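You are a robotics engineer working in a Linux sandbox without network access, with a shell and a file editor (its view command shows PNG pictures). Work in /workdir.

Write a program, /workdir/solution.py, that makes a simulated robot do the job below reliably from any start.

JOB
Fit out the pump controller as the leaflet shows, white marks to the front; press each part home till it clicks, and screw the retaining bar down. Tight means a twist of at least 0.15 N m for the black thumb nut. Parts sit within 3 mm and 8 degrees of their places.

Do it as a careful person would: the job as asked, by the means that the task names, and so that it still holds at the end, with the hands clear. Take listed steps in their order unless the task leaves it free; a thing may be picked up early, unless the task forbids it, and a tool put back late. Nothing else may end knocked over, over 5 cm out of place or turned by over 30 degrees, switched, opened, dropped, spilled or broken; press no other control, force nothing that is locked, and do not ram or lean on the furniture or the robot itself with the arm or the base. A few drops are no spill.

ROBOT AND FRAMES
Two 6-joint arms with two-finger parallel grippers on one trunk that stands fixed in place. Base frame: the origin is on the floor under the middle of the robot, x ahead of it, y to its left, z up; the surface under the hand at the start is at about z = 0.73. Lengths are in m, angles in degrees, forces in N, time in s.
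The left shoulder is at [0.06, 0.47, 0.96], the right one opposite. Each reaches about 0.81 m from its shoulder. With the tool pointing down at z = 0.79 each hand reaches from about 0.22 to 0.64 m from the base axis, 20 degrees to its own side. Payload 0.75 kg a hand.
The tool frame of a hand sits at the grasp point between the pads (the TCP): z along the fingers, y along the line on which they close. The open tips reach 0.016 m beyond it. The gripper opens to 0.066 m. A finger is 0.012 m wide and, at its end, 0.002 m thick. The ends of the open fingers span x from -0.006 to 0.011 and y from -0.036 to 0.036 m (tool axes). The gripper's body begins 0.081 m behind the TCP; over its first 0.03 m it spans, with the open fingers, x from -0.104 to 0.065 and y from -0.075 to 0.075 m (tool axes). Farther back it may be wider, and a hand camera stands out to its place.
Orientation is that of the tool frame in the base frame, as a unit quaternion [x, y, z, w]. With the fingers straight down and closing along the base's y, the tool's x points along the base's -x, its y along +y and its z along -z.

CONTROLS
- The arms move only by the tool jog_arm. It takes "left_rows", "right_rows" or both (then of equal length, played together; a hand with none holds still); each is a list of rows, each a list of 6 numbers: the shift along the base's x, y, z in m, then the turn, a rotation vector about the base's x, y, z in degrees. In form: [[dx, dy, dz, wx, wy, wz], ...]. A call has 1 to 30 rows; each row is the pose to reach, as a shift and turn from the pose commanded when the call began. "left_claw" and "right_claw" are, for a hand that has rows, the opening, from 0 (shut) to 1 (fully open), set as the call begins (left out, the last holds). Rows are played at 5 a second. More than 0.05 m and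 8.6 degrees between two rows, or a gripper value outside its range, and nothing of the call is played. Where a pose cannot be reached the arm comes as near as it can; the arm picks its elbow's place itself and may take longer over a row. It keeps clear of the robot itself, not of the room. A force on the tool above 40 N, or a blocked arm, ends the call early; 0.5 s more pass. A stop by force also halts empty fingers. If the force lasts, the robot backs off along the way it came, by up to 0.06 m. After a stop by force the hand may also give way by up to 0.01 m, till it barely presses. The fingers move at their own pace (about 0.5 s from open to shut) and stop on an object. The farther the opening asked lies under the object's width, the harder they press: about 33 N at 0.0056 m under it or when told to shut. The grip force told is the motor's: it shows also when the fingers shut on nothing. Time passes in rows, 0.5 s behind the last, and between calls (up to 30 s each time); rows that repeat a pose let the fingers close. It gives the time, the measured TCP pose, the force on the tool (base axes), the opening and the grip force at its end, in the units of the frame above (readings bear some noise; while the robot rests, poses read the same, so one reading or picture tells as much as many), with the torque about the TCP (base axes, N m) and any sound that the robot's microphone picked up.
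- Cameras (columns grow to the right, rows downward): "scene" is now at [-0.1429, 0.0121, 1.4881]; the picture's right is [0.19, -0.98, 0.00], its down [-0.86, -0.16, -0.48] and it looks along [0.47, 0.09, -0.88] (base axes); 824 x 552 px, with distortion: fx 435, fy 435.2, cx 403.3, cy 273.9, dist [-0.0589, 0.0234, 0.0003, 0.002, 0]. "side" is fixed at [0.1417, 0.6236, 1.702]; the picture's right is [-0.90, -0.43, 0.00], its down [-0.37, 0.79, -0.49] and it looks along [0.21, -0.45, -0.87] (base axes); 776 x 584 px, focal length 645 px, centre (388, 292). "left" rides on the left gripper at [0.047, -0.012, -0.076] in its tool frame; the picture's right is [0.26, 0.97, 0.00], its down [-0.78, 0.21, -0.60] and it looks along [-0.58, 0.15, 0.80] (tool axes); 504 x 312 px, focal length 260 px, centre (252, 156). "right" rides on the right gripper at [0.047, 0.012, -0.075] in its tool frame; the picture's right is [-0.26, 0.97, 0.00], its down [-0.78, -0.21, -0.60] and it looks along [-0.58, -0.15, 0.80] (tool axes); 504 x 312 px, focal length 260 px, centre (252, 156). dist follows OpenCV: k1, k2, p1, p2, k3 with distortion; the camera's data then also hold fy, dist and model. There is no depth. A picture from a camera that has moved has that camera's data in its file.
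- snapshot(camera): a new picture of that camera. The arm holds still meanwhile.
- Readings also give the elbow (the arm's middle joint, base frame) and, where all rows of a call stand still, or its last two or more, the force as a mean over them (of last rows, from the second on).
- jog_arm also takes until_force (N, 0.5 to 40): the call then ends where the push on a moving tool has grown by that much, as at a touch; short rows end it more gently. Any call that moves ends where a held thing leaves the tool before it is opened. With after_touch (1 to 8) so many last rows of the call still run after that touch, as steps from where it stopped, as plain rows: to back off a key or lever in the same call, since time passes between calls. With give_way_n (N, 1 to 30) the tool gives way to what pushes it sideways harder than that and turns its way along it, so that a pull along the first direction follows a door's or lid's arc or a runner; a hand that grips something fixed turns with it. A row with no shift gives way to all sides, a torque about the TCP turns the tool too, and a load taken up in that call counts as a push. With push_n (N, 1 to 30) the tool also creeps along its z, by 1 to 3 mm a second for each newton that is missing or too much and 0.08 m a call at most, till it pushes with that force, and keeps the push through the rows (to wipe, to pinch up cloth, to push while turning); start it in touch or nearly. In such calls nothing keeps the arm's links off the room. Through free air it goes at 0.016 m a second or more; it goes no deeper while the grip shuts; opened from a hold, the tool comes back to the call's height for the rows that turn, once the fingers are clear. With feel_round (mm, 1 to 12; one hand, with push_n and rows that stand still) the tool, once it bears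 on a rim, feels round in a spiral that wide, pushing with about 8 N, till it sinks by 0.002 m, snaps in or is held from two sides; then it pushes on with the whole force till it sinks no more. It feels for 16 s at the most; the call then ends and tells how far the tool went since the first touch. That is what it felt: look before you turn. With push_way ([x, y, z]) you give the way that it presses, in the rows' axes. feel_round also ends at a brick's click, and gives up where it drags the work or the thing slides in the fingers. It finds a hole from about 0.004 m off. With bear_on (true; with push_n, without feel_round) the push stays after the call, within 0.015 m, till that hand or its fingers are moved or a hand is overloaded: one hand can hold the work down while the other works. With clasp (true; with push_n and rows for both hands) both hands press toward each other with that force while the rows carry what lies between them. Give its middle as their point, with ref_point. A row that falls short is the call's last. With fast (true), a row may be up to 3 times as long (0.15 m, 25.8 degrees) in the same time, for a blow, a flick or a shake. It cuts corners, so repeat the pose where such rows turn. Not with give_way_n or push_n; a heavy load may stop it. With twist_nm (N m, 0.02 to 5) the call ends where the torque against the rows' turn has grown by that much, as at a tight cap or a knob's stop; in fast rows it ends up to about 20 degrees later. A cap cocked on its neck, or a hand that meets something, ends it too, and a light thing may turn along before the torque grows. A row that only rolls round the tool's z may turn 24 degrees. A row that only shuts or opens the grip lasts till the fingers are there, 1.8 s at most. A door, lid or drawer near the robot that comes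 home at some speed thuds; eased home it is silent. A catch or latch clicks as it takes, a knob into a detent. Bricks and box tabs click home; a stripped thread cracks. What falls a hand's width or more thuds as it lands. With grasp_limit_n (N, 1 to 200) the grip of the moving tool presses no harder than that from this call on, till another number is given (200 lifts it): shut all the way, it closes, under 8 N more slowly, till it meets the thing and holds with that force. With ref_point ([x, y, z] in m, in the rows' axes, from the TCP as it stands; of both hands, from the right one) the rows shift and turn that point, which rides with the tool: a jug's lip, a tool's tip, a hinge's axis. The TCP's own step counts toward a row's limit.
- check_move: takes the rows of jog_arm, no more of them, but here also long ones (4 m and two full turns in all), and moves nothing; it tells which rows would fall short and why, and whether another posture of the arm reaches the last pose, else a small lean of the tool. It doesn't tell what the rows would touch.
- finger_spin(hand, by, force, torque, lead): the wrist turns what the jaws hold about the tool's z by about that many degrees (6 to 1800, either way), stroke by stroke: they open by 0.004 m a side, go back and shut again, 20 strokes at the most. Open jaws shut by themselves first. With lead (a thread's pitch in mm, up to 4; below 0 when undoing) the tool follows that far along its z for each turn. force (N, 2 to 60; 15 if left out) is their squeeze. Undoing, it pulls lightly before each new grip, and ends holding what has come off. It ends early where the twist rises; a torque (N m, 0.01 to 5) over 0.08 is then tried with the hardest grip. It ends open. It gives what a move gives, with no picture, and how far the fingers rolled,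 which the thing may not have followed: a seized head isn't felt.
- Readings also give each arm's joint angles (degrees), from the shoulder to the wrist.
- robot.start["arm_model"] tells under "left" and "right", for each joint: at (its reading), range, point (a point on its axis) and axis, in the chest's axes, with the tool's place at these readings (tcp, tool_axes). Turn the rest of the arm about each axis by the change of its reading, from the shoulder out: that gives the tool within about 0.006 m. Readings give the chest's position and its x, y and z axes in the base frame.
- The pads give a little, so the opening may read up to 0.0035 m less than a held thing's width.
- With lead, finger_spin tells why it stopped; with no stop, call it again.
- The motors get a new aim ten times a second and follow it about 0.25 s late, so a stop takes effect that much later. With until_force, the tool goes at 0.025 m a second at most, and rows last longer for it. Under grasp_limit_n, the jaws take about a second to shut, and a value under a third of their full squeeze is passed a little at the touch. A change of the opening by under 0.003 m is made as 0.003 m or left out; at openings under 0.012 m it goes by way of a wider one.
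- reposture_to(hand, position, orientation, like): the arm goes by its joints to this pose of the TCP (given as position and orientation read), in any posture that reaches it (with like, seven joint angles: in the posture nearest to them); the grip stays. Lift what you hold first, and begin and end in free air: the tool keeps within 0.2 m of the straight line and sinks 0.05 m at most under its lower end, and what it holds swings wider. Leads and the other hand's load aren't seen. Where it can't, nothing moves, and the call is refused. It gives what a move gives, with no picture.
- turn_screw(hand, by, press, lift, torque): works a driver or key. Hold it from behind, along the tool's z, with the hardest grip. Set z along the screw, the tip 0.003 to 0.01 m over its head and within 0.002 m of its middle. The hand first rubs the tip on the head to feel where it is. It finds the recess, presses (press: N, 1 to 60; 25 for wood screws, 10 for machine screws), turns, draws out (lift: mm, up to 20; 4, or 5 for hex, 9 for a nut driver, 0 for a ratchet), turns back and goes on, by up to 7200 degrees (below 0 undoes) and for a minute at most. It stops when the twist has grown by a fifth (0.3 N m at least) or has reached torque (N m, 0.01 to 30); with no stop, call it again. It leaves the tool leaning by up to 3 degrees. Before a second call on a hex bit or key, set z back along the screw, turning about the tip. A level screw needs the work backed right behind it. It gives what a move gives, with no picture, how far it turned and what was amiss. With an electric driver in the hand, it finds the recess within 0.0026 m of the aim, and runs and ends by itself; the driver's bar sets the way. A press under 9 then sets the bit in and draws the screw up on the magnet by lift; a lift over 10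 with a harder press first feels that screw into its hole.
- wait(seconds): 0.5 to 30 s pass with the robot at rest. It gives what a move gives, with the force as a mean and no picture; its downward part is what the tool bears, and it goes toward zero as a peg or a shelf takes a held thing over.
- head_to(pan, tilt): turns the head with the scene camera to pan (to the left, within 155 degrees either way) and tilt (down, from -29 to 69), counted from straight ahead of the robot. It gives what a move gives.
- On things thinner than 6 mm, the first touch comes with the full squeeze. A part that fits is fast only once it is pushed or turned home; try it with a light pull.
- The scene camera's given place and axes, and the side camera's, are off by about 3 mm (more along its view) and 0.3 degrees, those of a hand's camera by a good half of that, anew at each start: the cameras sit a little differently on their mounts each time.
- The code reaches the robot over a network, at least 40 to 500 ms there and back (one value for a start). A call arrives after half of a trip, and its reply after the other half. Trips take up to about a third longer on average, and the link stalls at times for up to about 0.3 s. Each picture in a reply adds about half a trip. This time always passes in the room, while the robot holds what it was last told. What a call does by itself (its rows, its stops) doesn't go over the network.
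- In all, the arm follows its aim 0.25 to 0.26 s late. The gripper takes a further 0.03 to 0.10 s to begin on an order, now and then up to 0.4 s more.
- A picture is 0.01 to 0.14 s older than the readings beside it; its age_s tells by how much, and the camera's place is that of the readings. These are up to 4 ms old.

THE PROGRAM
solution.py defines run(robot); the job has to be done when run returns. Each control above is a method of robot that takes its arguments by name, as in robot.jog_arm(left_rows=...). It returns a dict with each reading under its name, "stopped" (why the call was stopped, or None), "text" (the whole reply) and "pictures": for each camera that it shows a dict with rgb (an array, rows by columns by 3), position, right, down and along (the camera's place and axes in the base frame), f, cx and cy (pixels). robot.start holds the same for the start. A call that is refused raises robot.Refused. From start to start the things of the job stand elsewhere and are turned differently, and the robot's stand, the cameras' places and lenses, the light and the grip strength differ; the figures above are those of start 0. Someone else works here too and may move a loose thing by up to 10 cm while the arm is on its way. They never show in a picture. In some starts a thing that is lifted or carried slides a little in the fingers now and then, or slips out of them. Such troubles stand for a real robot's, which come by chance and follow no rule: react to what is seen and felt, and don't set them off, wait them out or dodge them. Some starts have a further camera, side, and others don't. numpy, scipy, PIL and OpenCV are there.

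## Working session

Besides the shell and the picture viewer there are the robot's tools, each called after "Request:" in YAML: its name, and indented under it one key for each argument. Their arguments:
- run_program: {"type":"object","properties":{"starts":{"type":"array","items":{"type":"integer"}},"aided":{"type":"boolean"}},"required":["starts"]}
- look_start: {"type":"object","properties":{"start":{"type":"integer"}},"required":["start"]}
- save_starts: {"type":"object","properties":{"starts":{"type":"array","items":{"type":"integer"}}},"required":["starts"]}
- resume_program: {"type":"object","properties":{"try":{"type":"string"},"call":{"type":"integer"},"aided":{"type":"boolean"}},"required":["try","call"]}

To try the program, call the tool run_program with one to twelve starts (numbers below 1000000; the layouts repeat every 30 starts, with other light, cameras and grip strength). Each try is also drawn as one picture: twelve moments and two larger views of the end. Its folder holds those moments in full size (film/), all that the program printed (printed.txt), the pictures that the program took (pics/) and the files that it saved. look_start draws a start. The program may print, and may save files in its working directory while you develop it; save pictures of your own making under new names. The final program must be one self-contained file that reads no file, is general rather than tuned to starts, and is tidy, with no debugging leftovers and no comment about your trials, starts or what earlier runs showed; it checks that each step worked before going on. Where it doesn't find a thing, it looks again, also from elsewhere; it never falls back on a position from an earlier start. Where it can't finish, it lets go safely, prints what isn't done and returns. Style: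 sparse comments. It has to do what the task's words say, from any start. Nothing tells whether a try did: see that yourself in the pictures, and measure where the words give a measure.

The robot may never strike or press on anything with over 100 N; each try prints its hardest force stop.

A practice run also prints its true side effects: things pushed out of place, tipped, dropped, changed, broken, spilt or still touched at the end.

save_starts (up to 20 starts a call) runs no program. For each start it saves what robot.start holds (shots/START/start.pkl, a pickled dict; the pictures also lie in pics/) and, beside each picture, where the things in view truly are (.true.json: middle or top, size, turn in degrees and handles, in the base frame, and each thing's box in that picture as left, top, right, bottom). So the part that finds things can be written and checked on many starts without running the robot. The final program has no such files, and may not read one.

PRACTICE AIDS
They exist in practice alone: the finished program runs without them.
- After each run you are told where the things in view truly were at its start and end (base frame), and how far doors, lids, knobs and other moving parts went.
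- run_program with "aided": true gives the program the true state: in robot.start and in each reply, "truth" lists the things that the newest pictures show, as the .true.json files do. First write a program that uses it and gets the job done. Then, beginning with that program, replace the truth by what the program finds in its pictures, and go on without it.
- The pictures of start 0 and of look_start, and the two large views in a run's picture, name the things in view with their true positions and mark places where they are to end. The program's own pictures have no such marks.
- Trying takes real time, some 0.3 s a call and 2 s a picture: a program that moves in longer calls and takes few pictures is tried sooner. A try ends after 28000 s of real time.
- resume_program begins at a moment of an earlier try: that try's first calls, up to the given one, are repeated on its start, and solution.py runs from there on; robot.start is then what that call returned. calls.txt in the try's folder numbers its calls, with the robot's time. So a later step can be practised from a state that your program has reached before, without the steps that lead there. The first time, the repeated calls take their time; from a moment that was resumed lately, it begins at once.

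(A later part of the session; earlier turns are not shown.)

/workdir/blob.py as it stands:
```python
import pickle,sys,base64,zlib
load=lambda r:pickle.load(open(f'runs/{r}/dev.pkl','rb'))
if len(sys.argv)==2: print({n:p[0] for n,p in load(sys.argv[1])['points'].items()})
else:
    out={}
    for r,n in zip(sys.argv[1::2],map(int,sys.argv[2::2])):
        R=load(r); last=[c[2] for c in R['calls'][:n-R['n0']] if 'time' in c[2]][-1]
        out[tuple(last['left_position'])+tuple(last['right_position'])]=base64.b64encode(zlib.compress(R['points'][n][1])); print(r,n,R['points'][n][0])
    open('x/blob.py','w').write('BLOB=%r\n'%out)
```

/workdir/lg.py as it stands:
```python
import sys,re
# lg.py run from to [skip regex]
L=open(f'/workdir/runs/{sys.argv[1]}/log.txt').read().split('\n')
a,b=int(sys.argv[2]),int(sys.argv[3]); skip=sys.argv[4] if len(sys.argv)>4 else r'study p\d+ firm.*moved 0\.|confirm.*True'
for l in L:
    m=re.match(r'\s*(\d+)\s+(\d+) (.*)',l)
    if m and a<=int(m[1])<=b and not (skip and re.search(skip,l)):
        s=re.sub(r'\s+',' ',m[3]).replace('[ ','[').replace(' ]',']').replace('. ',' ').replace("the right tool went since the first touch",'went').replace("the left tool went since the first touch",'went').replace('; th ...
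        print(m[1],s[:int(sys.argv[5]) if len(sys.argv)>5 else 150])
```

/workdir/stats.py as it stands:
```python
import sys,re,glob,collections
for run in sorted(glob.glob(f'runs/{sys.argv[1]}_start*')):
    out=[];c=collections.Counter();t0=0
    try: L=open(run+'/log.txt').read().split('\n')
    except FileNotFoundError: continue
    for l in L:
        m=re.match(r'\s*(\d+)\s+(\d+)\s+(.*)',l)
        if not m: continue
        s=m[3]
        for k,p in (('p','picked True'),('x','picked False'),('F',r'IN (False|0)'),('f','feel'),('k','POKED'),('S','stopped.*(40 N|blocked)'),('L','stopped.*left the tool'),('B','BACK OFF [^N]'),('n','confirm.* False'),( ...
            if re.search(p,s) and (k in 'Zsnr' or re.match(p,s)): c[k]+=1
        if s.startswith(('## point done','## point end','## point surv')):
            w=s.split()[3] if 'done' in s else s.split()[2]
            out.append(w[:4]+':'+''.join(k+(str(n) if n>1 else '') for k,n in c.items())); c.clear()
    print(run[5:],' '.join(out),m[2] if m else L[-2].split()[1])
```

Request:
run_program:
  starts: [120,121,122,123,124,125,126,127,128,129,130,131]

```text
start 120: the program ran to its end; ended at 1930 s after 800 calls; force stops 0; side effects: none; picture: runs/059_start120/film.png
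truly, at the start (base frame, m): retaining bar middle [0.287, 0.41, 0.756], turned -90.0 degrees; red plug-in card middle [0.417, 0.364, 0.793], turned -90.0 degrees; yellow plug-in card middle [0.417, 0.499, 0.793], turned -90.0 degrees; blue plug-in card middle [0.417, 0.411, 0.793], turned 90.0 degrees; black plug-in card middle [0.417, 0.319, 0.793], turned -90.0 degrees; orange plug-in card middle [0.417, 0.454, 0.793], turned -90.0 degrees; supply module middle [0.32, -0.301, 0.76], turned -42.0 degrees; amber relay middle [0.338, -0.108, 0.75], turned 18.0 degrees; amber relay middle [0.241, -0.135, 0.75], turned -10.0 degrees; green terminal plug middle [0.292, -0.118, 0.748], turned 179.0 degrees; grey terminal plug middle [0.305, -0.164, 0.748], turned 92.0 degrees; black thumb nut middle [0.254, -0.039, 0.747], turned 102.0 degrees; black thumb nut middle [0.263, 0.069, 0.747], turned 46.0 degrees; controller frame middle [0.392, 0.1, 0.807], turned -90.0 degrees; controller kit board middle [0.362, 0.1, 0.745], turned -90.0 degrees; controller leaflet middle [0.707, 0.328, 0.863], turned -90.0 degrees
truly, at the end (base frame, m): retaining bar middle [0.431, 0.163, 0.859], turned 90.0 degrees; red plug-in card middle [0.392, 0.228, 0.819], turned -90.0 degrees; yellow plug-in card middle [0.392, 0.196, 0.819], turned -90.0 degrees; blue plug-in card middle [0.392, 0.164, 0.819], turned -90.0 degrees; black plug-in card middle [0.392, 0.132, 0.819], turned -90.0 degrees; orange plug-in card middle [0.392, 0.1, 0.819], turned -90.0 degrees; supply module middle [0.42, 0.02, 0.798], turned -90.0 degrees; amber relay middle [0.444, -0.042, 0.788], turned -90.0 degrees; amber relay middle [0.392, -0.042, 0.787], turned -90.0 degrees; green terminal plug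 middle [0.337, 0.025, 0.779], turned -90.0 degrees; grey terminal plug middle [0.337, -0.034, 0.779], turned -90.0 degrees; black thumb nut middle [0.43, 0.075, 0.877], turned 80.0 degrees; black thumb nut middle [0.43, 0.256, 0.87], turned 8.0 degrees
800 calls 3018 s
not done ['right thumb nut']

start 121: the program ran to its end; ended at 1613 s after 884 calls; force stops 0; side effects: none; picture: runs/059_start121/film.png
truly, at the start (base frame, m): retaining bar middle [0.387, 0.31, 0.756], turned -90.0 degrees; red plug-in card middle [0.517, 0.264, 0.793], turned -90.0 degrees; yellow plug-in card middle [0.517, 0.399, 0.793], turned -90.0 degrees; blue plug-in card middle [0.517, 0.311, 0.793], turned 90.0 degrees; black plug-in card middle [0.517, 0.219, 0.793], turned -90.0 degrees; orange plug-in card middle [0.517, 0.354, 0.793], turned -90.0 degrees; supply module middle [0.472, -0.413, 0.76], turned 73.0 degrees; amber relay middle [0.389, -0.328, 0.75], turned -80.0 degrees; amber relay middle [0.504, -0.234, 0.75], turned 171.0 degrees; green terminal plug middle [0.352, -0.019, 0.748], turned -84.0 degrees; grey terminal plug middle [0.545, -0.33, 0.748], turned -169.0 degrees; black thumb nut middle [0.366, -0.177, 0.747], turned -131.0 degrees; black thumb nut middle [0.435, -0.25, 0.747], turned -130.0 degrees; controller frame middle [0.492, 0.0, 0.807], turned -90.0 degrees; controller kit board middle [0.462, 0.0, 0.745], turned -90.0 degrees
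truly, at the end (base frame, m): retaining bar middle [0.531, 0.066, 0.859], turned -91.0 degrees; red plug-in card middle [0.493, 0.129, 0.819], turned -90.0 degrees; yellow plug-in card middle [0.493, 0.097, 0.819], turned -90.0 degrees; blue plug-in card middle [0.493, 0.065, 0.819], turned -90.0 degrees; black plug-in card middle [0.493, 0.033, 0.819], turned -90.0 degrees; orange plug-in card middle [0.493, 0.001, 0.819], turned -90.0 degrees; supply module middle [0.521, -0.079, 0.798], turned -90.0 degrees; amber relay middle [0.545, -0.141, 0.787], turned -90.0 degrees; amber relay middle [0.493, -0.141, 0.788], turned -90.0 degrees; green terminal plug middle [0.438, -0.074, 0.779], turned -90.0 degrees; grey terminal plug middle [0.438, -0.134, 0.779], turned -90.0 degrees; black thumb nut middle [0.531, -0.027, 0.87], turned -161.0 degrees; black thumb nut middle [0.531, 0.157, 0.87], turned -156.0 degrees
884 calls 2780 s
not done []

start 122: the program ran to its end; ended at 1707 s after 906 calls; force stops 3, the hardest at 43 N; side effects: none; picture: runs/059_start122/film.png
truly, at the start (base frame, m): retaining bar middle [0.287, 0.41, 0.756], turned -90.0 degrees; red plug-in card middle [0.417, 0.364, 0.793], turned -90.0 degrees; yellow plug-in card middle [0.417, 0.499, 0.793], turned -90.0 degrees; blue plug-in card middle [0.417, 0.411, 0.793], turned 90.0 degrees; black plug-in card middle [0.417, 0.319, 0.793], turned -90.0 degrees; orange plug-in card middle [0.417, 0.454, 0.793], turned -90.0 degrees; supply module middle [0.275, -0.327, 0.76], turned -72.0 degrees; amber relay middle [0.389, -0.24, 0.75], turned -70.0 degrees; amber relay middle [0.402, -0.142, 0.75], turned 169.0 degrees; green terminal plug middle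 [0.313, -0.157, 0.748], turned -136.0 degrees; grey terminal plug middle [0.243, -0.239, 0.748], turned 104.0 degrees; black thumb nut middle [0.253, -0.102, 0.747], turned 125.0 degrees; black thumb nut middle [0.316, -0.245, 0.747], turned -143.0 degrees; controller frame middle [0.392, 0.1, 0.807], turned -90.0 degrees; controller kit board middle [0.362, 0.1, 0.745], turned -90.0 degrees; controller leaflet middle [0.707, 0.328, 0.863], turned -90.0 degrees
truly, at the end (base frame, m): retaining bar middle [0.43, 0.165, 0.859], turned 90.0 degrees; red plug-in card middle [0.392, 0.229, 0.819], turned -90.0 degrees; yellow plug-in card middle [0.392, 0.197, 0.819], turned -90.0 degrees; blue plug-in card middle [0.392, 0.165, 0.819], turned -90.0 degrees; black plug-in card middle [0.392, 0.133, 0.819], turned -90.0 degrees; orange plug-in card middle [0.392, 0.101, 0.819], turned -90.0 degrees; supply module middle [0.421, 0.021, 0.798], turned -90.0 degrees; amber relay middle [0.445, -0.041, 0.787], turned -90.0 degrees; amber relay middle [0.392, -0.041, 0.788], turned -90.0 degrees; green terminal plug middle [0.338, 0.026, 0.779], turned -90.0 degrees; grey terminal plug middle [0.338, -0.034, 0.779], turned -89.0 degrees; black thumb nut middle [0.43, 0.073, 0.87], turned 37.0 degrees; black thumb nut middle [0.43, 0.257, 0.87], turned 152.0 degrees
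906 calls 3076 s
not done []

start 123: the program ran to its end; ended at 674 s after 288 calls; force stops 0; side effects: none; picture: runs/059_start123/film.png
truly, at the start (base frame, m): retaining bar middle [0.487, 0.31, 0.756], turned -90.0 degrees; red plug-in card middle [0.617, 0.264, 0.793], turned -90.0 degrees; yellow plug-in card middle [0.617, 0.399, 0.793], turned -90.0 degrees; blue plug-in card middle [0.617, 0.311, 0.793], turned 90.0 degrees; black plug-in card middle [0.617, 0.219, 0.793], turned -90.0 degrees; orange plug-in card middle [0.617, 0.354, 0.793], turned -90.0 degrees; supply module middle [0.679, -0.38, 0.772], turned -64.0 degrees; amber relay middle [0.619, -0.247, 0.75], turned -77.0 degrees; amber relay middle [0.549, -0.248, 0.75], turned 151.0 degrees; green terminal plug middle [0.478, -0.088, 0.748], turned 125.0 degrees; grey terminal plug middle [0.439, -0.289, 0.748], turned -85.0 degrees; black thumb nut middle [0.505, -0.318, 0.747], turned -95.0 degrees; black thumb nut middle [0.564, -0.35, 0.747], turned -34.0 degrees; controller kit board middle [0.562, 0.0, 0.745], turned -90.0 degrees; controller frame middle [0.592, 0.0, 0.807], turned -90.0 degrees
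truly, at the end (base frame, m): retaining bar middle [0.487, 0.31, 0.756], turned -90.0 degrees; red plug-in card middle [0.617, 0.263, 0.793], turned -90.0 degrees; yellow plug-in card middle [0.617, 0.398, 0.793], turned -90.0 degrees; blue plug-in card middle [0.617, 0.312, 0.793], turned 90.0 degrees; black plug-in card middle [0.617, 0.218, 0.793], turned -90.0 degrees; orange plug-in card middle [0.617, 0.353, 0.793], turned -90.0 degrees; supply module middle [0.732, -0.411, 0.759], turned -180.0 degrees; amber relay middle [0.644, -0.142, 0.788], turned -91.0 degrees; amber relay middle [0.592, -0.142, 0.789], turned -90.0 degrees; green terminal plug middle [0.537, -0.075, 0.779], turned -90.0 degrees; grey terminal plug middle [0.537, -0.135, 0.779], turned -90.0 degrees; black thumb nut middle [0.505, -0.318, 0.747], turned -95.0 degrees; black thumb nut middle [0.564, -0.35, 0.747], turned -34.0 degrees
288 calls 1179 s
not done ['supply module']

start 124: the program ran to its end; ended at 1796 s after 806 calls; force stops 0; side effects: none; picture: runs/059_start124/film.png
truly, at the start (base frame, m): retaining bar middle [0.287, 0.41, 0.756], turned -90.0 degrees; red plug-in card middle [0.417, 0.364, 0.793], turned -90.0 degrees; yellow plug-in card middle [0.417, 0.499, 0.793], turned -90.0 degrees; blue plug-in card middle [0.417, 0.411, 0.793], turned 90.0 degrees; black plug-in card middle [0.417, 0.319, 0.793], turned -90.0 degrees; orange plug-in card middle [0.417, 0.454, 0.793], turned -90.0 degrees; supply module middle [0.371, -0.351, 0.758], turned -90.0 degrees; amber relay middle [0.456, -0.175, 0.75], turned -105.0 degrees; amber relay middle [0.382, -0.266, 0.75], turned -112.0 degrees; green terminal plug middle [0.277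, -0.076, 0.748], turned -146.0 degrees; grey terminal plug middle [0.402, -0.131, 0.748], turned 123.0 degrees; black thumb nut middle [0.314, -0.178, 0.747], turned 71.0 degrees; black thumb nut middle [0.254, -0.224, 0.747], turned -110.0 degrees; controller frame middle [0.392, 0.1, 0.807], turned -90.0 degrees; controller kit board middle [0.362, 0.1, 0.745], turned -90.0 degrees; controller leaflet middle [0.707, 0.328, 0.863], turned -90.0 degrees
truly, at the end (base frame, m): retaining bar middle [0.429, 0.165, 0.859], turned 90.0 degrees; red plug-in card middle [0.391, 0.228, 0.819], turned -90.0 degrees; yellow plug-in card middle [0.391, 0.196, 0.819], turned -90.0 degrees; blue plug-in card middle [0.391, 0.164, 0.819], turned -90.0 degrees; black plug-in card middle [0.391, 0.132, 0.819], turned -90.0 degrees; orange plug-in card middle [0.391, 0.1, 0.819], turned -90.0 degrees; supply module middle [0.419, 0.02, 0.798], turned -91.0 degrees; amber relay middle [0.391, -0.042, 0.788], turned -90.0 degrees; amber relay middle [0.443, -0.042, 0.788], turned -90.0 degrees; green terminal plug middle [0.336, 0.026, 0.779], turned -90.0 degrees; grey terminal plug middle [0.336, -0.035, 0.779], turned -90.0 degrees; black thumb nut middle [0.429, 0.072, 0.87], turned 48.0 degrees; black thumb nut middle [0.429, 0.256, 0.87], turned -130.0 degrees
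806 calls 3013 s
not done []

start 125: the program ran to its end; ended at 1545 s after 830 calls; force stops 0; side effects: none; picture: runs/059_start125/film.png
truly, at the start (base frame, m): retaining bar middle [0.287, 0.41, 0.756], turned -90.0 degrees; red plug-in card middle [0.417, 0.364, 0.793], turned -90.0 degrees; yellow plug-in card middle [0.417, 0.499, 0.793], turned -90.0 degrees; blue plug-in card middle [0.417, 0.411, 0.793], turned 90.0 degrees; black plug-in card middle [0.417, 0.319, 0.793], turned -90.0 degrees; orange plug-in card middle [0.417, 0.454, 0.793], turned -90.0 degrees; supply module middle [0.499, -0.3, 0.76], turned 29.0 degrees; amber relay middle [0.29, -0.132, 0.75], turned -145.0 degrees; amber relay middle [0.428, -0.232, 0.75], turned 34.0 degrees; green terminal plug middle [0.283, 0.049, 0.748], turned 54.0 degrees; grey terminal plug middle [0.336, -0.105, 0.748], turned 84.0 degrees; black thumb nut middle [0.276, -0.086, 0.747], turned -177.0 degrees; black thumb nut middle [0.334, -0.157, 0.747], turned -138.0 degrees; controller frame middle [0.392, 0.1, 0.807], turned -90.0 degrees; controller kit board middle [0.362, 0.1, 0.745], turned -90.0 degrees
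truly, at the end (base frame, m): retaining bar middle [0.428, 0.165, 0.859], turned 91.0 degrees; red plug-in card middle [0.389, 0.228, 0.819], turned -89.0 degrees; yellow plug-in card middle [0.39, 0.196, 0.819], turned -89.0 degrees; blue plug-in card middle [0.39, 0.164, 0.819], turned -89.0 degrees; black plug-in card middle [0.39, 0.132, 0.819], turned -89.0 degrees; orange plug-in card middle [0.391, 0.1, 0.819], turned -89.0 degrees; supply module middle [0.42, 0.02, 0.798], turned -89.0 degrees; amber relay middle [0.444, -0.042, 0.788], turned -89.0 degrees; amber relay middle [0.392, -0.042, 0.788], turned -89.0 degrees; green terminal plug middle [0.337, 0.024, 0.78], turned -89.0 degrees; grey terminal plug middle [0.337, -0.036, 0.779], turned -90.0 degrees; black thumb nut middle [0.429, 0.073, 0.87], turned 142.0 degrees; black thumb nut middle [0.427, 0.257, 0.87], turned -158.0 degrees
830 calls 2566 s
not done []

start 126: the program ran to its end; ended at 2284 s after 1507 calls; force stops 0; side effects: none; picture: runs/059_start126/film.png
truly, at the start (base frame, m): retaining bar middle [0.487, 0.31, 0.756], turned -90.0 degrees; red plug-in card middle [0.617, 0.264, 0.793], turned -90.0 degrees; yellow plug-in card middle [0.617, 0.399, 0.793], turned -90.0 degrees; blue plug-in card middle [0.617, 0.311, 0.793], turned 90.0 degrees; black plug-in card middle [0.617, 0.219, 0.793], turned -90.0 degrees; orange plug-in card middle [0.617, 0.354, 0.793], turned -90.0 degrees; supply module middle [0.725, -0.41, 0.76], turned 16.0 degrees; amber relay middle [0.5, -0.226, 0.75], turned 20.0 degrees; amber relay middle [0.61, -0.287, 0.75], turned 85.0 degrees; green terminal plug middle [0.551, -0.355, 0.748], turned 168.0 degrees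; grey terminal plug middle [0.487, -0.297, 0.748], turned -66.0 degrees; black thumb nut middle [0.508, -0.354, 0.747], turned -101.0 degrees; black thumb nut middle [0.467, -0.06, 0.747], turned 96.0 degrees; controller frame middle [0.592, 0.0, 0.807], turned -90.0 degrees; controller kit board middle [0.562, 0.0, 0.745], turned -90.0 degrees
truly, at the end (base frame, m): retaining bar middle [0.629, 0.065, 0.859], turned -90.0 degrees; red plug-in card middle [0.59, 0.129, 0.819], turned -89.0 degrees; yellow plug-in card middle [0.59, 0.097, 0.819], turned -89.0 degrees; blue plug-in card middle [0.59, 0.065, 0.819], turned -89.0 degrees; black plug-in card middle [0.591, 0.033, 0.819], turned -89.0 degrees; orange plug-in card middle [0.591, 0.001, 0.819], turned -89.0 degrees; supply module middle [0.62, -0.079, 0.798], turned -89.0 degrees; amber relay middle [0.644, -0.141, 0.788], turned -90.0 degrees; amber relay middle [0.592, -0.142, 0.787], turned -90.0 degrees; green terminal plug middle [0.537, -0.075, 0.779], turned -88.0 degrees; grey terminal plug middle [0.537, -0.135, 0.779], turned -90.0 degrees; black thumb nut middle [0.628, 0.157, 0.87], turned -124.0 degrees; black thumb nut middle [0.629, -0.027, 0.87], turned 25.0 degrees
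1507 calls 3816 s
not done []

start 127: the program ran to its end; ended at 1378 s after 707 calls; force stops 0; side effects: none; picture: runs/059_start127/film.png
truly, at the start (base frame, m): retaining bar middle [0.287, 0.41, 0.756], turned -90.0 degrees; red plug-in card middle [0.417, 0.364, 0.793], turned -90.0 degrees; yellow plug-in card middle [0.417, 0.499, 0.793], turned -90.0 degrees; blue plug-in card middle [0.417, 0.411, 0.793], turned 90.0 degrees; black plug-in card middle [0.417, 0.319, 0.793], turned -90.0 degrees; orange plug-in card middle [0.417, 0.454, 0.793], turned -90.0 degrees; supply module middle [0.472, -0.319, 0.772], turned 88.0 degrees; amber relay middle [0.345, -0.197, 0.75], turned 95.0 degrees; amber relay middle [0.243, -0.23, 0.75], turned -21.0 degrees; green terminal plug middle [0.268, -0.146, 0.748], turned 146.0 degrees; grey terminal plug middle [0.281, -0.038, 0.748], turned 65.0 degrees; black thumb nut middle [0.328, -0.149, 0.747], turned 16.0 degrees; black thumb nut middle [0.397, -0.134, 0.747], turned 8.0 degrees; controller frame middle [0.392, 0.1, 0.807], turned -90.0 degrees; controller leaflet middle [0.707, 0.328, 0.863], turned -90.0 degrees; controller kit board middle [0.362, 0.1, 0.745], turned -90.0 degrees
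truly, at the end (base frame, m): retaining bar middle [0.43, 0.164, 0.859], turned -90.0 degrees; red plug-in card middle [0.391, 0.227, 0.819], turned -90.0 degrees; yellow plug-in card middle [0.391, 0.195, 0.819], turned -90.0 degrees; blue plug-in card middle [0.391, 0.163, 0.819], turned -90.0 degrees; black plug-in card middle [0.391, 0.131, 0.819], turned -90.0 degrees; orange plug-in card middle [0.391, 0.099, 0.819], turned -90.0 degrees; supply module middle [0.42, 0.019, 0.798], turned -90.0 degrees; amber relay middle [0.393, -0.043, 0.788], turned -90.0 degrees; amber relay middle [0.445, -0.043, 0.787], turned -90.0 degrees; green terminal plug middle [0.337, 0.023, 0.78], turned -90.0 degrees; grey terminal plug middle [0.338, -0.036, 0.779], turned -90.0 degrees; black thumb nut middle [0.43, 0.071, 0.87], turned -27.0 degrees; black thumb nut middle [0.429, 0.255, 0.87], turned -1.0 degrees
707 calls 2423 s
not done []

start 128: the program ran to its end; ended at 1602 s after 751 calls; force stops 2, the hardest at 42 N; side effects: none; picture: runs/059_start128/film.png
truly, at the start (base frame, m): retaining bar middle [0.287, 0.46, 0.756], turned -90.0 degrees; red plug-in card middle [0.417, 0.414, 0.793], turned -90.0 degrees; yellow plug-in card middle [0.417, 0.549, 0.793], turned -90.0 degrees; blue plug-in card middle [0.417, 0.461, 0.793], turned 90.0 degrees; black plug-in card middle [0.417, 0.369, 0.793], turned -90.0 degrees; orange plug-in card middle [0.417, 0.504, 0.793], turned -90.0 degrees; supply module middle [0.386, -0.274, 0.76], turned -105.0 degrees; amber relay middle [0.433, -0.118, 0.75], turned -97.0 degrees; amber relay middle [0.321, -0.114, 0.75], turned -46.0 degrees; green terminal plug middle [0.393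, -0.116, 0.748], turned -140.0 degrees; grey terminal plug middle [0.445, -0.182, 0.748], turned 165.0 degrees; black thumb nut middle [0.258, -0.096, 0.747], turned -105.0 degrees; black thumb nut middle [0.37, -0.203, 0.747], turned -105.0 degrees; controller frame middle [0.392, 0.15, 0.807], turned -90.0 degrees; controller kit board middle [0.362, 0.15, 0.745], turned -90.0 degrees; controller leaflet middle [0.707, 0.378, 0.863], turned -90.0 degrees
truly, at the end (base frame, m): retaining bar middle [0.431, 0.213, 0.859], turned -90.0 degrees; red plug-in card middle [0.392, 0.278, 0.819], turned -90.0 degrees; yellow plug-in card middle [0.392, 0.246, 0.819], turned -90.0 degrees; blue plug-in card middle [0.392, 0.214, 0.819], turned -90.0 degrees; black plug-in card middle [0.392, 0.182, 0.819], turned -90.0 degrees; orange plug-in card middle [0.392, 0.15, 0.819], turned -90.0 degrees; supply module middle [0.42, 0.07, 0.797], turned -90.0 degrees; amber relay middle [0.393, 0.008, 0.788], turned -90.0 degrees; amber relay middle [0.445, 0.008, 0.787], turned -90.0 degrees; green terminal plug middle [0.337, 0.075, 0.779], turned -90.0 degrees; grey terminal plug middle [0.338, 0.014, 0.779], turned -90.0 degrees; black thumb nut middle [0.43, 0.122, 0.87], turned -122.0 degrees; black thumb nut middle [0.43, 0.306, 0.87], turned -127.0 degrees; controller frame middle [0.392, 0.15, 0.807], turned -90.0 degrees
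751 calls 2780 s
not done []

start 129: the program ran to its end; ended at 1461 s after 735 calls; force stops 0; side effects: none; picture: runs/059_start129/film.png
truly, at the start (base frame, m): retaining bar middle [0.287, 0.31, 0.756], turned -90.0 degrees; red plug-in card middle [0.417, 0.264, 0.793], turned -90.0 degrees; yellow plug-in card middle [0.417, 0.399, 0.793], turned -90.0 degrees; blue plug-in card middle [0.417, 0.311, 0.793], turned 90.0 degrees; black plug-in card middle [0.417, 0.219, 0.793], turned -90.0 degrees; orange plug-in card middle [0.417, 0.354, 0.793], turned -90.0 degrees; supply module middle [0.551, -0.354, 0.755], turned 0.0 degrees; amber relay middle [0.418, -0.231, 0.75], turned 46.0 degrees; amber relay middle [0.45, -0.342, 0.75], turned 163.0 degrees; green terminal plug middle [0.259, -0.165, 0.748], turned -62.0 degrees; grey terminal plug middle [0.278, -0.094, 0.748], turned 84.0 degrees; black thumb nut middle [0.243, -0.056, 0.747], turned 83.0 degrees; black thumb nut middle [0.275, -0.227, 0.747], turned -179.0 degrees; controller frame middle [0.392, 0.0, 0.807], turned -90.0 degrees; controller kit board middle [0.362, 0.0, 0.745], turned -90.0 degrees; controller leaflet middle [0.707, 0.228, 0.863], turned -90.0 degrees
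truly, at the end (base frame, m): retaining bar middle [0.434, 0.066, 0.859], turned 92.0 degrees; red plug-in card middle [0.394, 0.129, 0.819], turned -89.0 degrees; yellow plug-in card middle [0.395, 0.097, 0.819], turned -89.0 degrees; blue plug-in card middle [0.396, 0.065, 0.819], turned -89.0 degrees; black plug-in card middle [0.396, 0.033, 0.819], turned -89.0 degrees; orange plug-in card middle [0.397, 0.001, 0.819], turned -89.0 degrees; supply module middle [0.427, -0.078, 0.798], turned -88.0 degrees; amber relay middle [0.4, -0.141, 0.787], turned -88.0 degrees; amber relay middle [0.452, -0.14, 0.787], turned -88.0 degrees; green terminal plug middle [0.344, -0.075, 0.78], turned -88.0 degrees; grey terminal plug middle [0.345, -0.135, 0.779], turned -88.0 degrees; black thumb nut middle [0.436, -0.026, 0.87], turned 35.0 degrees; black thumb nut middle [0.432, 0.158, 0.87], turned 153.0 degrees
735 calls 2504 s
not done []

start 130: the program ran to its end; ended at 1890 s after 890 calls; force stops 0; side effects: none; picture: runs/059_start130/film.png
truly, at the start (base frame, m): retaining bar middle [0.337, 0.31, 0.756], turned -90.0 degrees; red plug-in card middle [0.467, 0.264, 0.793], turned -90.0 degrees; yellow plug-in card middle [0.467, 0.399, 0.793], turned -90.0 degrees; blue plug-in card middle [0.467, 0.311, 0.793], turned 90.0 degrees; black plug-in card middle [0.467, 0.219, 0.793], turned -90.0 degrees; orange plug-in card middle [0.467, 0.354, 0.793], turned -90.0 degrees; supply module middle [0.566, -0.398, 0.76], turned -63.0 degrees; amber relay middle [0.333, -0.334, 0.75], turned -87.0 degrees; amber relay middle [0.455, -0.282, 0.75], turned -1.0 degrees; green terminal plug middle [0.308, -0.035, 0.748], turned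 -177.0 degrees; grey terminal plug middle [0.395, -0.29, 0.748], turned -12.0 degrees; black thumb nut middle [0.367, -0.238, 0.747], turned 178.0 degrees; black thumb nut middle [0.328, -0.213, 0.747], turned 165.0 degrees; controller frame middle [0.442, 0.0, 0.807], turned -90.0 degrees; controller kit board middle [0.412, 0.0, 0.745], turned -90.0 degrees
truly, at the end (base frame, m): retaining bar middle [0.479, 0.062, 0.859], turned 89.0 degrees; red plug-in card middle [0.441, 0.127, 0.819], turned -90.0 degrees; yellow plug-in card middle [0.441, 0.095, 0.819], turned -90.0 degrees; blue plug-in card middle [0.441, 0.063, 0.819], turned -90.0 degrees; black plug-in card middle [0.441, 0.031, 0.819], turned -90.0 degrees; orange plug-in card middle [0.441, -0.001, 0.819], turned -90.0 degrees; supply module middle [0.469, -0.081, 0.798], turned -90.0 degrees; amber relay middle [0.492, -0.143, 0.788], turned -91.0 degrees; amber relay middle [0.441, -0.143, 0.788], turned -90.0 degrees; green terminal plug middle [0.386, -0.076, 0.779], turned -91.0 degrees; grey terminal plug middle [0.386, -0.136, 0.779], turned -91.0 degrees; black thumb nut middle [0.48, 0.155, 0.87], turned 168.0 degrees; black thumb nut middle [0.479, -0.029, 0.87], turned 133.0 degrees
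890 calls 3163 s
not done []

start 131: the program ran to its end; ended at 1839 s after 935 calls; force stops 2, the hardest at 40 N; side effects: none; picture: runs/059_start131/film.png
truly, at the start (base frame, m): retaining bar middle [0.387, 0.31, 0.756], turned -90.0 degrees; red plug-in card middle [0.517, 0.264, 0.793], turned -90.0 degrees; yellow plug-in card middle [0.517, 0.399, 0.793], turned -90.0 degrees; blue plug-in card middle [0.517, 0.311, 0.793], turned 90.0 degrees; black plug-in card middle [0.517, 0.219, 0.793], turned -90.0 degrees; orange plug-in card middle [0.517, 0.354, 0.793], turned -90.0 degrees; supply module middle [0.513, -0.421, 0.772], turned -96.0 degrees; amber relay middle [0.343, -0.255, 0.75], turned 82.0 degrees; amber relay middle [0.427, -0.249, 0.75], turned 141.0 degrees; green terminal plug middle [0.341, -0.197, 0.748], turned -75.0 degrees; grey terminal plug middle [0.423, -0.316, 0.748], turned -81.0 degrees; black thumb nut middle [0.379, -0.14, 0.747], turned -104.0 degrees; black thumb nut middle [0.546, -0.205, 0.747], turned 101.0 degrees; controller frame middle [0.492, 0.0, 0.807], turned -90.0 degrees; controller kit board middle [0.462, 0.0, 0.745], turned -90.0 degrees
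truly, at the end (base frame, m): retaining bar middle [0.53, 0.066, 0.859], turned -90.0 degrees; red plug-in card middle [0.491, 0.129, 0.819], turned -90.0 degrees; yellow plug-in card middle [0.492, 0.097, 0.819], turned -90.0 degrees; blue plug-in card middle [0.491, 0.065, 0.819], turned -90.0 degrees; black plug-in card middle [0.491, 0.033, 0.819], turned -90.0 degrees; orange plug-in card middle [0.491, 0.001, 0.819], turned -90.0 degrees; supply module middle [0.519, -0.079, 0.798], turned -90.0 degrees; amber relay middle [0.49, -0.141, 0.788], turned -90.0 degrees; amber relay middle [0.542, -0.141, 0.787], turned -90.0 degrees; green terminal plug middle [0.436, -0.074, 0.779], turned -90.0 degrees; grey terminal plug middle [0.435, -0.134, 0.779], turned -90.0 degrees; black thumb nut middle [0.529, -0.027, 0.87], turned -175.0 degrees; black thumb nut middle [0.53, 0.157, 0.87], turned 73.0 degrees
935 calls 3052 s
not done []
```

```bash
cd /workdir; python stats.py 059; python blob.py 059_start120 | tr ',' '\n' | tail -9 | tr '\n' ' '; echo; N=$(grep "done left thumb" runs/059_start120/log.txt | head -1 | awk '{print $1}'); python lg.py 059_start120 $N 900 'frame' | cut -c1-180 | head -150
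```

```text
059_start120 surv: gree:p2f grey:p2f rear:p2f2 fron:p3f supp:sp red:p yell:p blue:p blac:p oran:p reta:pf left:pf end:pfB4n40x3 3018
059_start121 surv: gree:p2f grey:p3f rear:p2f2 fron:p3f2 supp:p red:p yell:p blue:p blac:p oran:p reta:p2s left:p2f righ:pf end: 2780
059_start122 surv: gree:p2f2 grey:p2sf rear:p3f fron:p2sf5F2 supp:p2 red:p yell:p blue:p2sFSk3 blac:p oran:p reta:p left:p2f righ:p end: 3076
059_start123 surv: gree:p3sf grey:p2f rear:p2f2 fron:p3f end:pLB4 1179
059_start124 surv: gree:p3f grey:p3f rear:p2f2 fron:p3f3F supp:rx2npf red:p yell:p blue:p blac:p oran:p reta:p left:p2 righ:p end: 3012
059_start125 surv: gree:p5f grey:p2f rear:p3sf fron:p2f supp:xp2s red:p yell:p blue:sp blac:p oran:p reta:ps left:p righ:pf end: 2566
059_start126 surv: gree:p2f grey:p3f rear:p2f fron:p3f supp:p2 red:p yell:ns3p blue:p2 blac:p oran:p reta:p left:p2 righ:p end: 3816
059_start127 surv: gree:p2f grey:p2f2 rear:p3f2 fron:p2f supp:p red:p yell:p blue:p blac:p oran:p reta:p left:p2 righ:p end: 2423
059_start128 surv: gree:p2f grey:p3f rear:rx2np3f fron:p2f supp:p red:p yell:p blue:s2p blac:p oran:p reta:psf left:p2 righ:p end: 2780
059_start129 surv: gree:p2f grey:p2f rear:p2f fron:p2f supp:sp2L red:ps yell:p blue:ps blac:p oran:ps reta:pf left:p2s righ:p end: 2504
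059_start130 surv: gree:p2s grey:p2s2f5F2k rear:p3f2 fron:p3sf supp:sp2 red:p yell:p blue:p blac:p oran:p reta:ps2f left:nx2p2 righ:pfs end: 3162
059_start131 surv:n3 gree:p2f grey:p2f rear:p2f fron:p2s2f2 supp:pS red:p yell:ps blue:p blac:pS oran:p reta:p10 left:p2 righ:pf end: 3052
 420: 'over retaining bar'  434: 'released'  435: 'done retaining bar'  444: 'over left thumb nut'  463: 'released'  544: 'done left thumb nut'  556: 'over right thumb nut'  576: 'released'  800: 'end'} 
544 ## point done left thumb nut
544 plan right thumb nut 0 2.50 L w23 c0.0 3>5(seat)
547  look p143 False 0.44 204 0.02
547  confirm p143 right thumb nut True 0.74 0.89 1.18 [-138.4 -140.1 6.9] up [0.02 0.01 1.]
554  look p144 False 0.37 102 0.04
554  study p144 LOOSE 0.59 4.49 0.64 moved 2.79 [-0.7 -0.4 -0 -2.2 4.9 -0.7] gap 22.1 
554 picked True 22.10 33.30
554 plan right thumb nut 0 0.84 L w23 c0.0 -1>1(seat)
556  study p145 firm 0.58 1.15 0.60 moved 0.12 gap 22.1 [-1.1 2.4 26.4 0.4 0 0.]
556 ## point over right thumb nut
558  study p146 firm 0.62 1.48 0.63 moved 0.23 gap 22.1 [-1 0.4 13.6 -0.1 0.2 -0.]
561  study p147 firm 0.62 1.44 0.63 moved 0.11 gap 22.1 [-0 0.9 16.1 -0 -0.1 -0.3]
564  study p148 firm 0.64 1.30 0.65 moved 0.08 gap 22.1 [-1.5 1.5 13.8 0 0.3 -0.3]
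567  study p149 firm 0.60 1.43 0.63 moved 0.11 gap 22.1 [0.2 -0.1 16.7 -0.1 -0.2 -0.1]
569  lined [0.4 0.2 16.1 -0.2 -0 -0.]
571 stopped stopped in row 3 (left hand): it sank and bears again, or is held from two sides
571  feel [-1 -1.5 4.9 -0.3 0 -0.7] [-4.7 6.5 -4.1] ['went: [-0.0014, -0.0019, -0.0075]', 'stopped in row 3 (left hand): it sank and bears again, or is he
573  study p150 LOOSE 0.62 3.43 0.67 moved 1.37 [-0.5 -0.2 -0.4 -1.4 3 -0.2] gap 22.1 [-1.5 0.1 5.1 -1.4 3.9 -0.4]
573  IN True [-1.5 0.1 5.1 -1.4 3.9 -0.4] 5.07
576 ## point released
576 stroke left 0.00 114.00 -210.00
577  rise p151 right thumb nut None 0.19 [-0.1 -0.2 1.5 0.2 0.2 -0.]
580  rise p152 right thumb nut None 0.22 [-0.1 0.5 -0.7 -1.1 -0.3 -0.]
582  rise p153 right thumb nut None 0.24 [0.1 0.2 -0.3 -0.4 0.2 0.]
582  confirm p153 right thumb nut True 0.75 0.96 1.11 [45.3 -28.6 35.5] up [1 0 -0.]
585 BACK OFF no way was found to bring the right thumb nut to its place
590  confirm p155 right thumb nut False 0.46 0.64 0.75 [45.9 -24.2 35.5] up [1 0 0.]
594  look p157 False 0.73 228 2.85
594  confirm p157 right thumb nut False 0.00 0.01 0.00 [151.4 -10.8 -3.] up [-0 -0 1.]
598  look p159 False 0.71 180 2.90
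598  confirm p159 right thumb nut False 0.00 0.01 0.00 [151.4 -10.8 -2.9] up [0 -0 1.]
609  look p164 False 0.34 153 0.19
609  confirm p164 right thumb nut False 0.18 0.50 0.42 [-208.5 -460.4 -3.9] up [0.01 -0 1.]
611  look p165 False 0.52 189 2.31
611  confirm p165 right thumb nut False 0.28 0.72 0.64 [-203.8 -508.8 2.7] up [1 0.01 0.]
626  confirm p172 right thumb nut False 0.60 0.49 0.83 [-32.3 -1.3 35.5] up [1 -0 -0.]
630  confirm p174 right thumb nut False 0.21 0.54 0.48 [92.6 -50.4 25.2] up [1 -0.01 0.02]
634  confirm p176 right thumb nut False 0.32 0.18 0.41 [-29.7 -8.5 49.6] up [0.98 -0 -0.18]
638  confirm p178 right thumb nut False 0.48 0.57 0.73 [-64.9 44.2 35.5] up [1 -0 -0.]
643  confirm p180 right thumb nut False 0.63 0.40 0.80 [-37.1 62.1 35.5] up [1 -0 0.]
653  confirm p185 right thumb nut False 0.37 0.80 0.71 [9.1 266.3 23.5] up [0.99 0.01 0.13]
655  confirm p186 right thumb nut False 0.33 0.73 0.61 [-13.2 309.7 11.3] up [1 -0 -0.]
659  confirm p188 right thumb nut False 0.49 0.81 0.79 [70.1 353.2 11.3] up [1 0 0.]
661  confirm p189 right thumb nut True 0.50 0.85 0.83 [-21.2 217.7 11.3] up [1 0 0.]
661 plan right thumb nut 1500 64.32 L w23 c40.0 30>30(-94,389 ly) L w23 c2.5 50>40(-54,355 up) L w23 c0.0 0>0(seat)
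663  confirm p190 right thumb nut False 0.44 0.66 0.76 [-22.6 218.9 11.2] up [1 0 0.01]
663 picked False 50.00 0.10
665  confirm p191 right thumb nut False 0.42 0.79 0.72 [15.2 266.3 11.3] up [1 0 -0.]
667  confirm p192 right thumb nut True 0.52 0.84 0.84 [-20.4 262.8 11.3] up [1 0 0.]
667 plan right thumb nut 1500 62.74 L w23 c40.0 30>30(-129,328 ly) L w23 c2.5 50>40(109,270 up) L w23 c0.0 0>0(seat)
669  confirm p193 right thumb nut False 0.37 0.62 0.58 [-21 263.6 11.2] up [1 0 0.]
669 picked False 50.00 0.00
671  confirm p194 right thumb nut False 0.42 0.64 0.71 [-24 221.3 11.3] up [1 0 -0.]
679 COMB p198 right thumb nut 0.51 [-20 263 0.] [43.9 137.3 61.3] up [-0.89 0.38 0.24]
683  confirm p200 right thumb nut False 0.09 0.04 0.12 [145 -27.1 -3.] up [0 -0 1.]
692 COMB p204 right thumb nut 0.47 [-20 263 0.] [-15.6 264 13.6] up [0.32 0.92 0.23]
696  confirm p206 right thumb nut False 0.12 0.04 0.14 [145.9 -22.8 1.3] up [1 -0 0.]
700  confirm p208 right thumb nut False 0.36 0.66 0.67 [70.8 268.1 25.6] up [1 0.01 0.]
702  confirm p209 right thumb nut False 0.44 0.67 0.68 [69.7 353.4 11.3] up [1 0 -0.]
704  look p210 False 0 0 0.00
704  confirm p210 right thumb nut False 0.63 0.23 0.74 [209.6 500.2 1.] up [1 0 -0.]
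706  confirm p211 right thumb nut True 0.47 0.85 0.81 [-17.8 401.4 11.3] up [1 -0 0.]
707 BACK OFF no way was found to bring the right thumb nut to its place
711  confirm p213 right thumb nut False 0.39 0.68 0.73 [-16.9 405.6 11.3] up [1 0 0.]
713  confirm p214 right thumb nut False 0.38 0.85 0.70 [71 311.2 11.3] up [1 0 0.]
721 COMB p218 right thumb nut 0.49 [-20 263 0.] [25.1 263.8 14.4] up [-0.44 -0.87 0.23]
725  look p220 False 0.70 144 2.04
725  confirm p220 right thumb nut False 0.00 0.00 0.00 [164.4 -10.5 1.3] up [1 -0 -0.]
733 COMB p224 right thumb nut 0.60 [-20 263 0.] [-18.2 218.4 14.1] up [-0.24 -0.89 0.38]
735  confirm p225 right thumb nut False 0.45 0.79 0.76 [-18 219.4 14.1] up [-0.24 -0.89 0.38]
737  confirm p226 right thumb nut False 0.54 0.73 0.81 [71.1 218.3 11.3] up [1 0 -0.]
739  confirm p227 right thumb nut False 0.31 0.74 0.67 [72.7 356.6 11.4] up [1 -0 0.]
743  look p229 False 0.74 192 1.50
743  confirm p229 right thumb nut False 0.00 0.00 0.00 [164.4 -10.5 1.3] up [1 -0 -0.]
747  confirm p231 right thumb nut False 0.39 0.66 0.65 [-9.4 355.1 11.3] up [1 -0 -0.]
749  confirm p232 right thumb nut False 0.43 0.51 0.63 [-12.9 401.7 7.] up [0 0 1.]
751  confirm p233 right thumb nut False 0.42 0.86 0.76 [24 401.9 11.3] up [1 0 -0.]
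753  confirm p234 right thumb nut False 0.43 0.66 0.76 [64.9 405.4 11.4] up [1 0 -0.]
755  confirm p235 right thumb nut True 0.49 0.85 0.83 [-18 356.5 11.3] up [1 -0 0.]
755 plan right thumb nut 1500 64.67 L w23 c40.0 30>30(-129,328 ly) L w23 c2.5 50>40(109,270 up) L w23 c0.0 0>0(seat)
757  confirm p236 right thumb nut False 0.21 0.71 0.52 [-21.4 356.4 11.3] up [1 -0 -0.]
757 picked False 50.00 0.00
765 COMB p240 right thumb nut 0.50 [-18 357 0.] [-9.9 356.7 9.7] up [0.4 0.91 0.]
769  look p242 False 0.72 180 1.50
769  confirm p242 right thumb nut False 0.00 0.00 0.00 [164.4 -10.5 1.3] up [1 -0 -0.]
777 COMB p246 right thumb nut 0.57 [-18 357 0.] [-13.5 218.6 11.7] up [-0.65 0.71 0.27]
779  confirm p247 right thumb nut True 0.48 0.83 0.80 [-13.3 219.1 11.7] up [-0.65 0.71 0.27]
780 BACK OFF no way was found to bring the right thumb nut to its place
784  confirm p249 right thumb nut False 0.59 0.75 0.92 [-18.3 217.5 26.5] up [1 -0.01 0.08]
786  confirm p250 right thumb nut False 0.41 0.85 0.74 [35 221.8 11.3] up [1 0 -0.]
788  confirm p251 right thumb nut True 0.51 0.84 0.84 [70.6 221.5 11.3] up [1 0 -0.]
789 BACK OFF no way was found to bring the right thumb nut to its place
793  confirm p253 right thumb nut False 0.48 0.75 0.78 [69.8 221.3 11.3] up [1 0 -0.]
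795  confirm p254 right thumb nut False 0.47 0.75 0.75 [-17.7 310.9 11.3] up [1 -0 0.]
797  confirm p255 right thumb nut False 0.58 0.73 0.93 [6.4 348.9 19.6] up [0.98 -0.03 -0.2]
799  confirm p256 right thumb nut True 0.50 0.85 0.84 [68 357 11.3] up [1 -0 -0.]
799 FAILED no way was found to bring the right thumb nut to its place
800 BACK OFF None
800 ## point end
```

```bash
cd /workdir && N=$(grep "done front relay" runs/059_start123/log.txt | head -1 | awk '{print $1}'); python lg.py 059_start123 $N 900 'frame' | cut -c1-200 | head -80; grep supply runs/059_start123/log.txt | head -5
```

```text
249  rise p70 front relay 3.48 0.68 [0.2 0.1 3.5 -1 1.6 -0.1]
249 ## point done front relay
249 plan supply module 0 6.28 R w40 c0.0 40>40(seat)
252  confirm p71 supply module True 0.64 0.92 1.09 [87.6 -381.3 32.4] up [-0.02 0 1.]
257  study p72 firm 0.63 1.30 0.64 moved 0.76 gap 39.4 
257 picked True 39.40 32.70
257 plan supply module 0 4.91 R w40 c0.0 -1>40(seat)
258 stopped stopped in row 5 (right hand): the held thing left the tool
267 COMB p76 supply module 0.92 [86 -369 0.] [142.1 -412.9 19.2] up [-0.18 0.97 -0.14]
268 BACK OFF no way was found to bring the supply module to its place
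272  confirm p78 supply module True 0.47 0.92 0.92 [141.9 -413.1 19.1] up [-0.17 0.97 -0.17]
273 BACK OFF no way was found to bring the supply module to its place
277  confirm p80 supply module True 0.48 0.90 0.93 [141.8 -413.2 19.] up [-0.16 0.97 -0.18]
278 BACK OFF no way was found to bring the supply module to its place
282  confirm p82 supply module True 0.47 0.91 0.92 [141.7 -413.1 18.9] up [-0.16 0.97 -0.18]
283 BACK OFF no way was found to bring the supply module to its place
287  confirm p84 supply module True 0.48 0.90 0.93 [141.8 -413.2 18.9] up [-0.16 0.97 -0.18]
287 FAILED no way was found to bring the supply module to its place
288 BACK OFF None
288 ## point end
  17  162   confirm p6 supply module True 0.72 0.92 1.18 [  88.1 -380.9   32.2] up [-0.  0.  1.]
 249  996 plan supply module 0 6.28 R w40 c0.0 40>40(seat)
 252 1008   confirm p71 supply module True 0.64 0.92 1.09 [  87.6 -381.3   32.4] up [-0.02  0.    1.  ]
 257 1020 plan supply module 0 4.91 R w40 c0.0 -1>40(seat)
 267 1072 COMB p76 supply module 0.92 [  86. -369.    0.] [ 142.1 -412.9   19.2] up [-0.18  0.97 -0.14]
```

```bash
cd /workdir && export OMP_NUM_THREADS=1 && python pv.py 2 1.3 0 059_start120 150 151 152 153
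```

```text
(no output)
```

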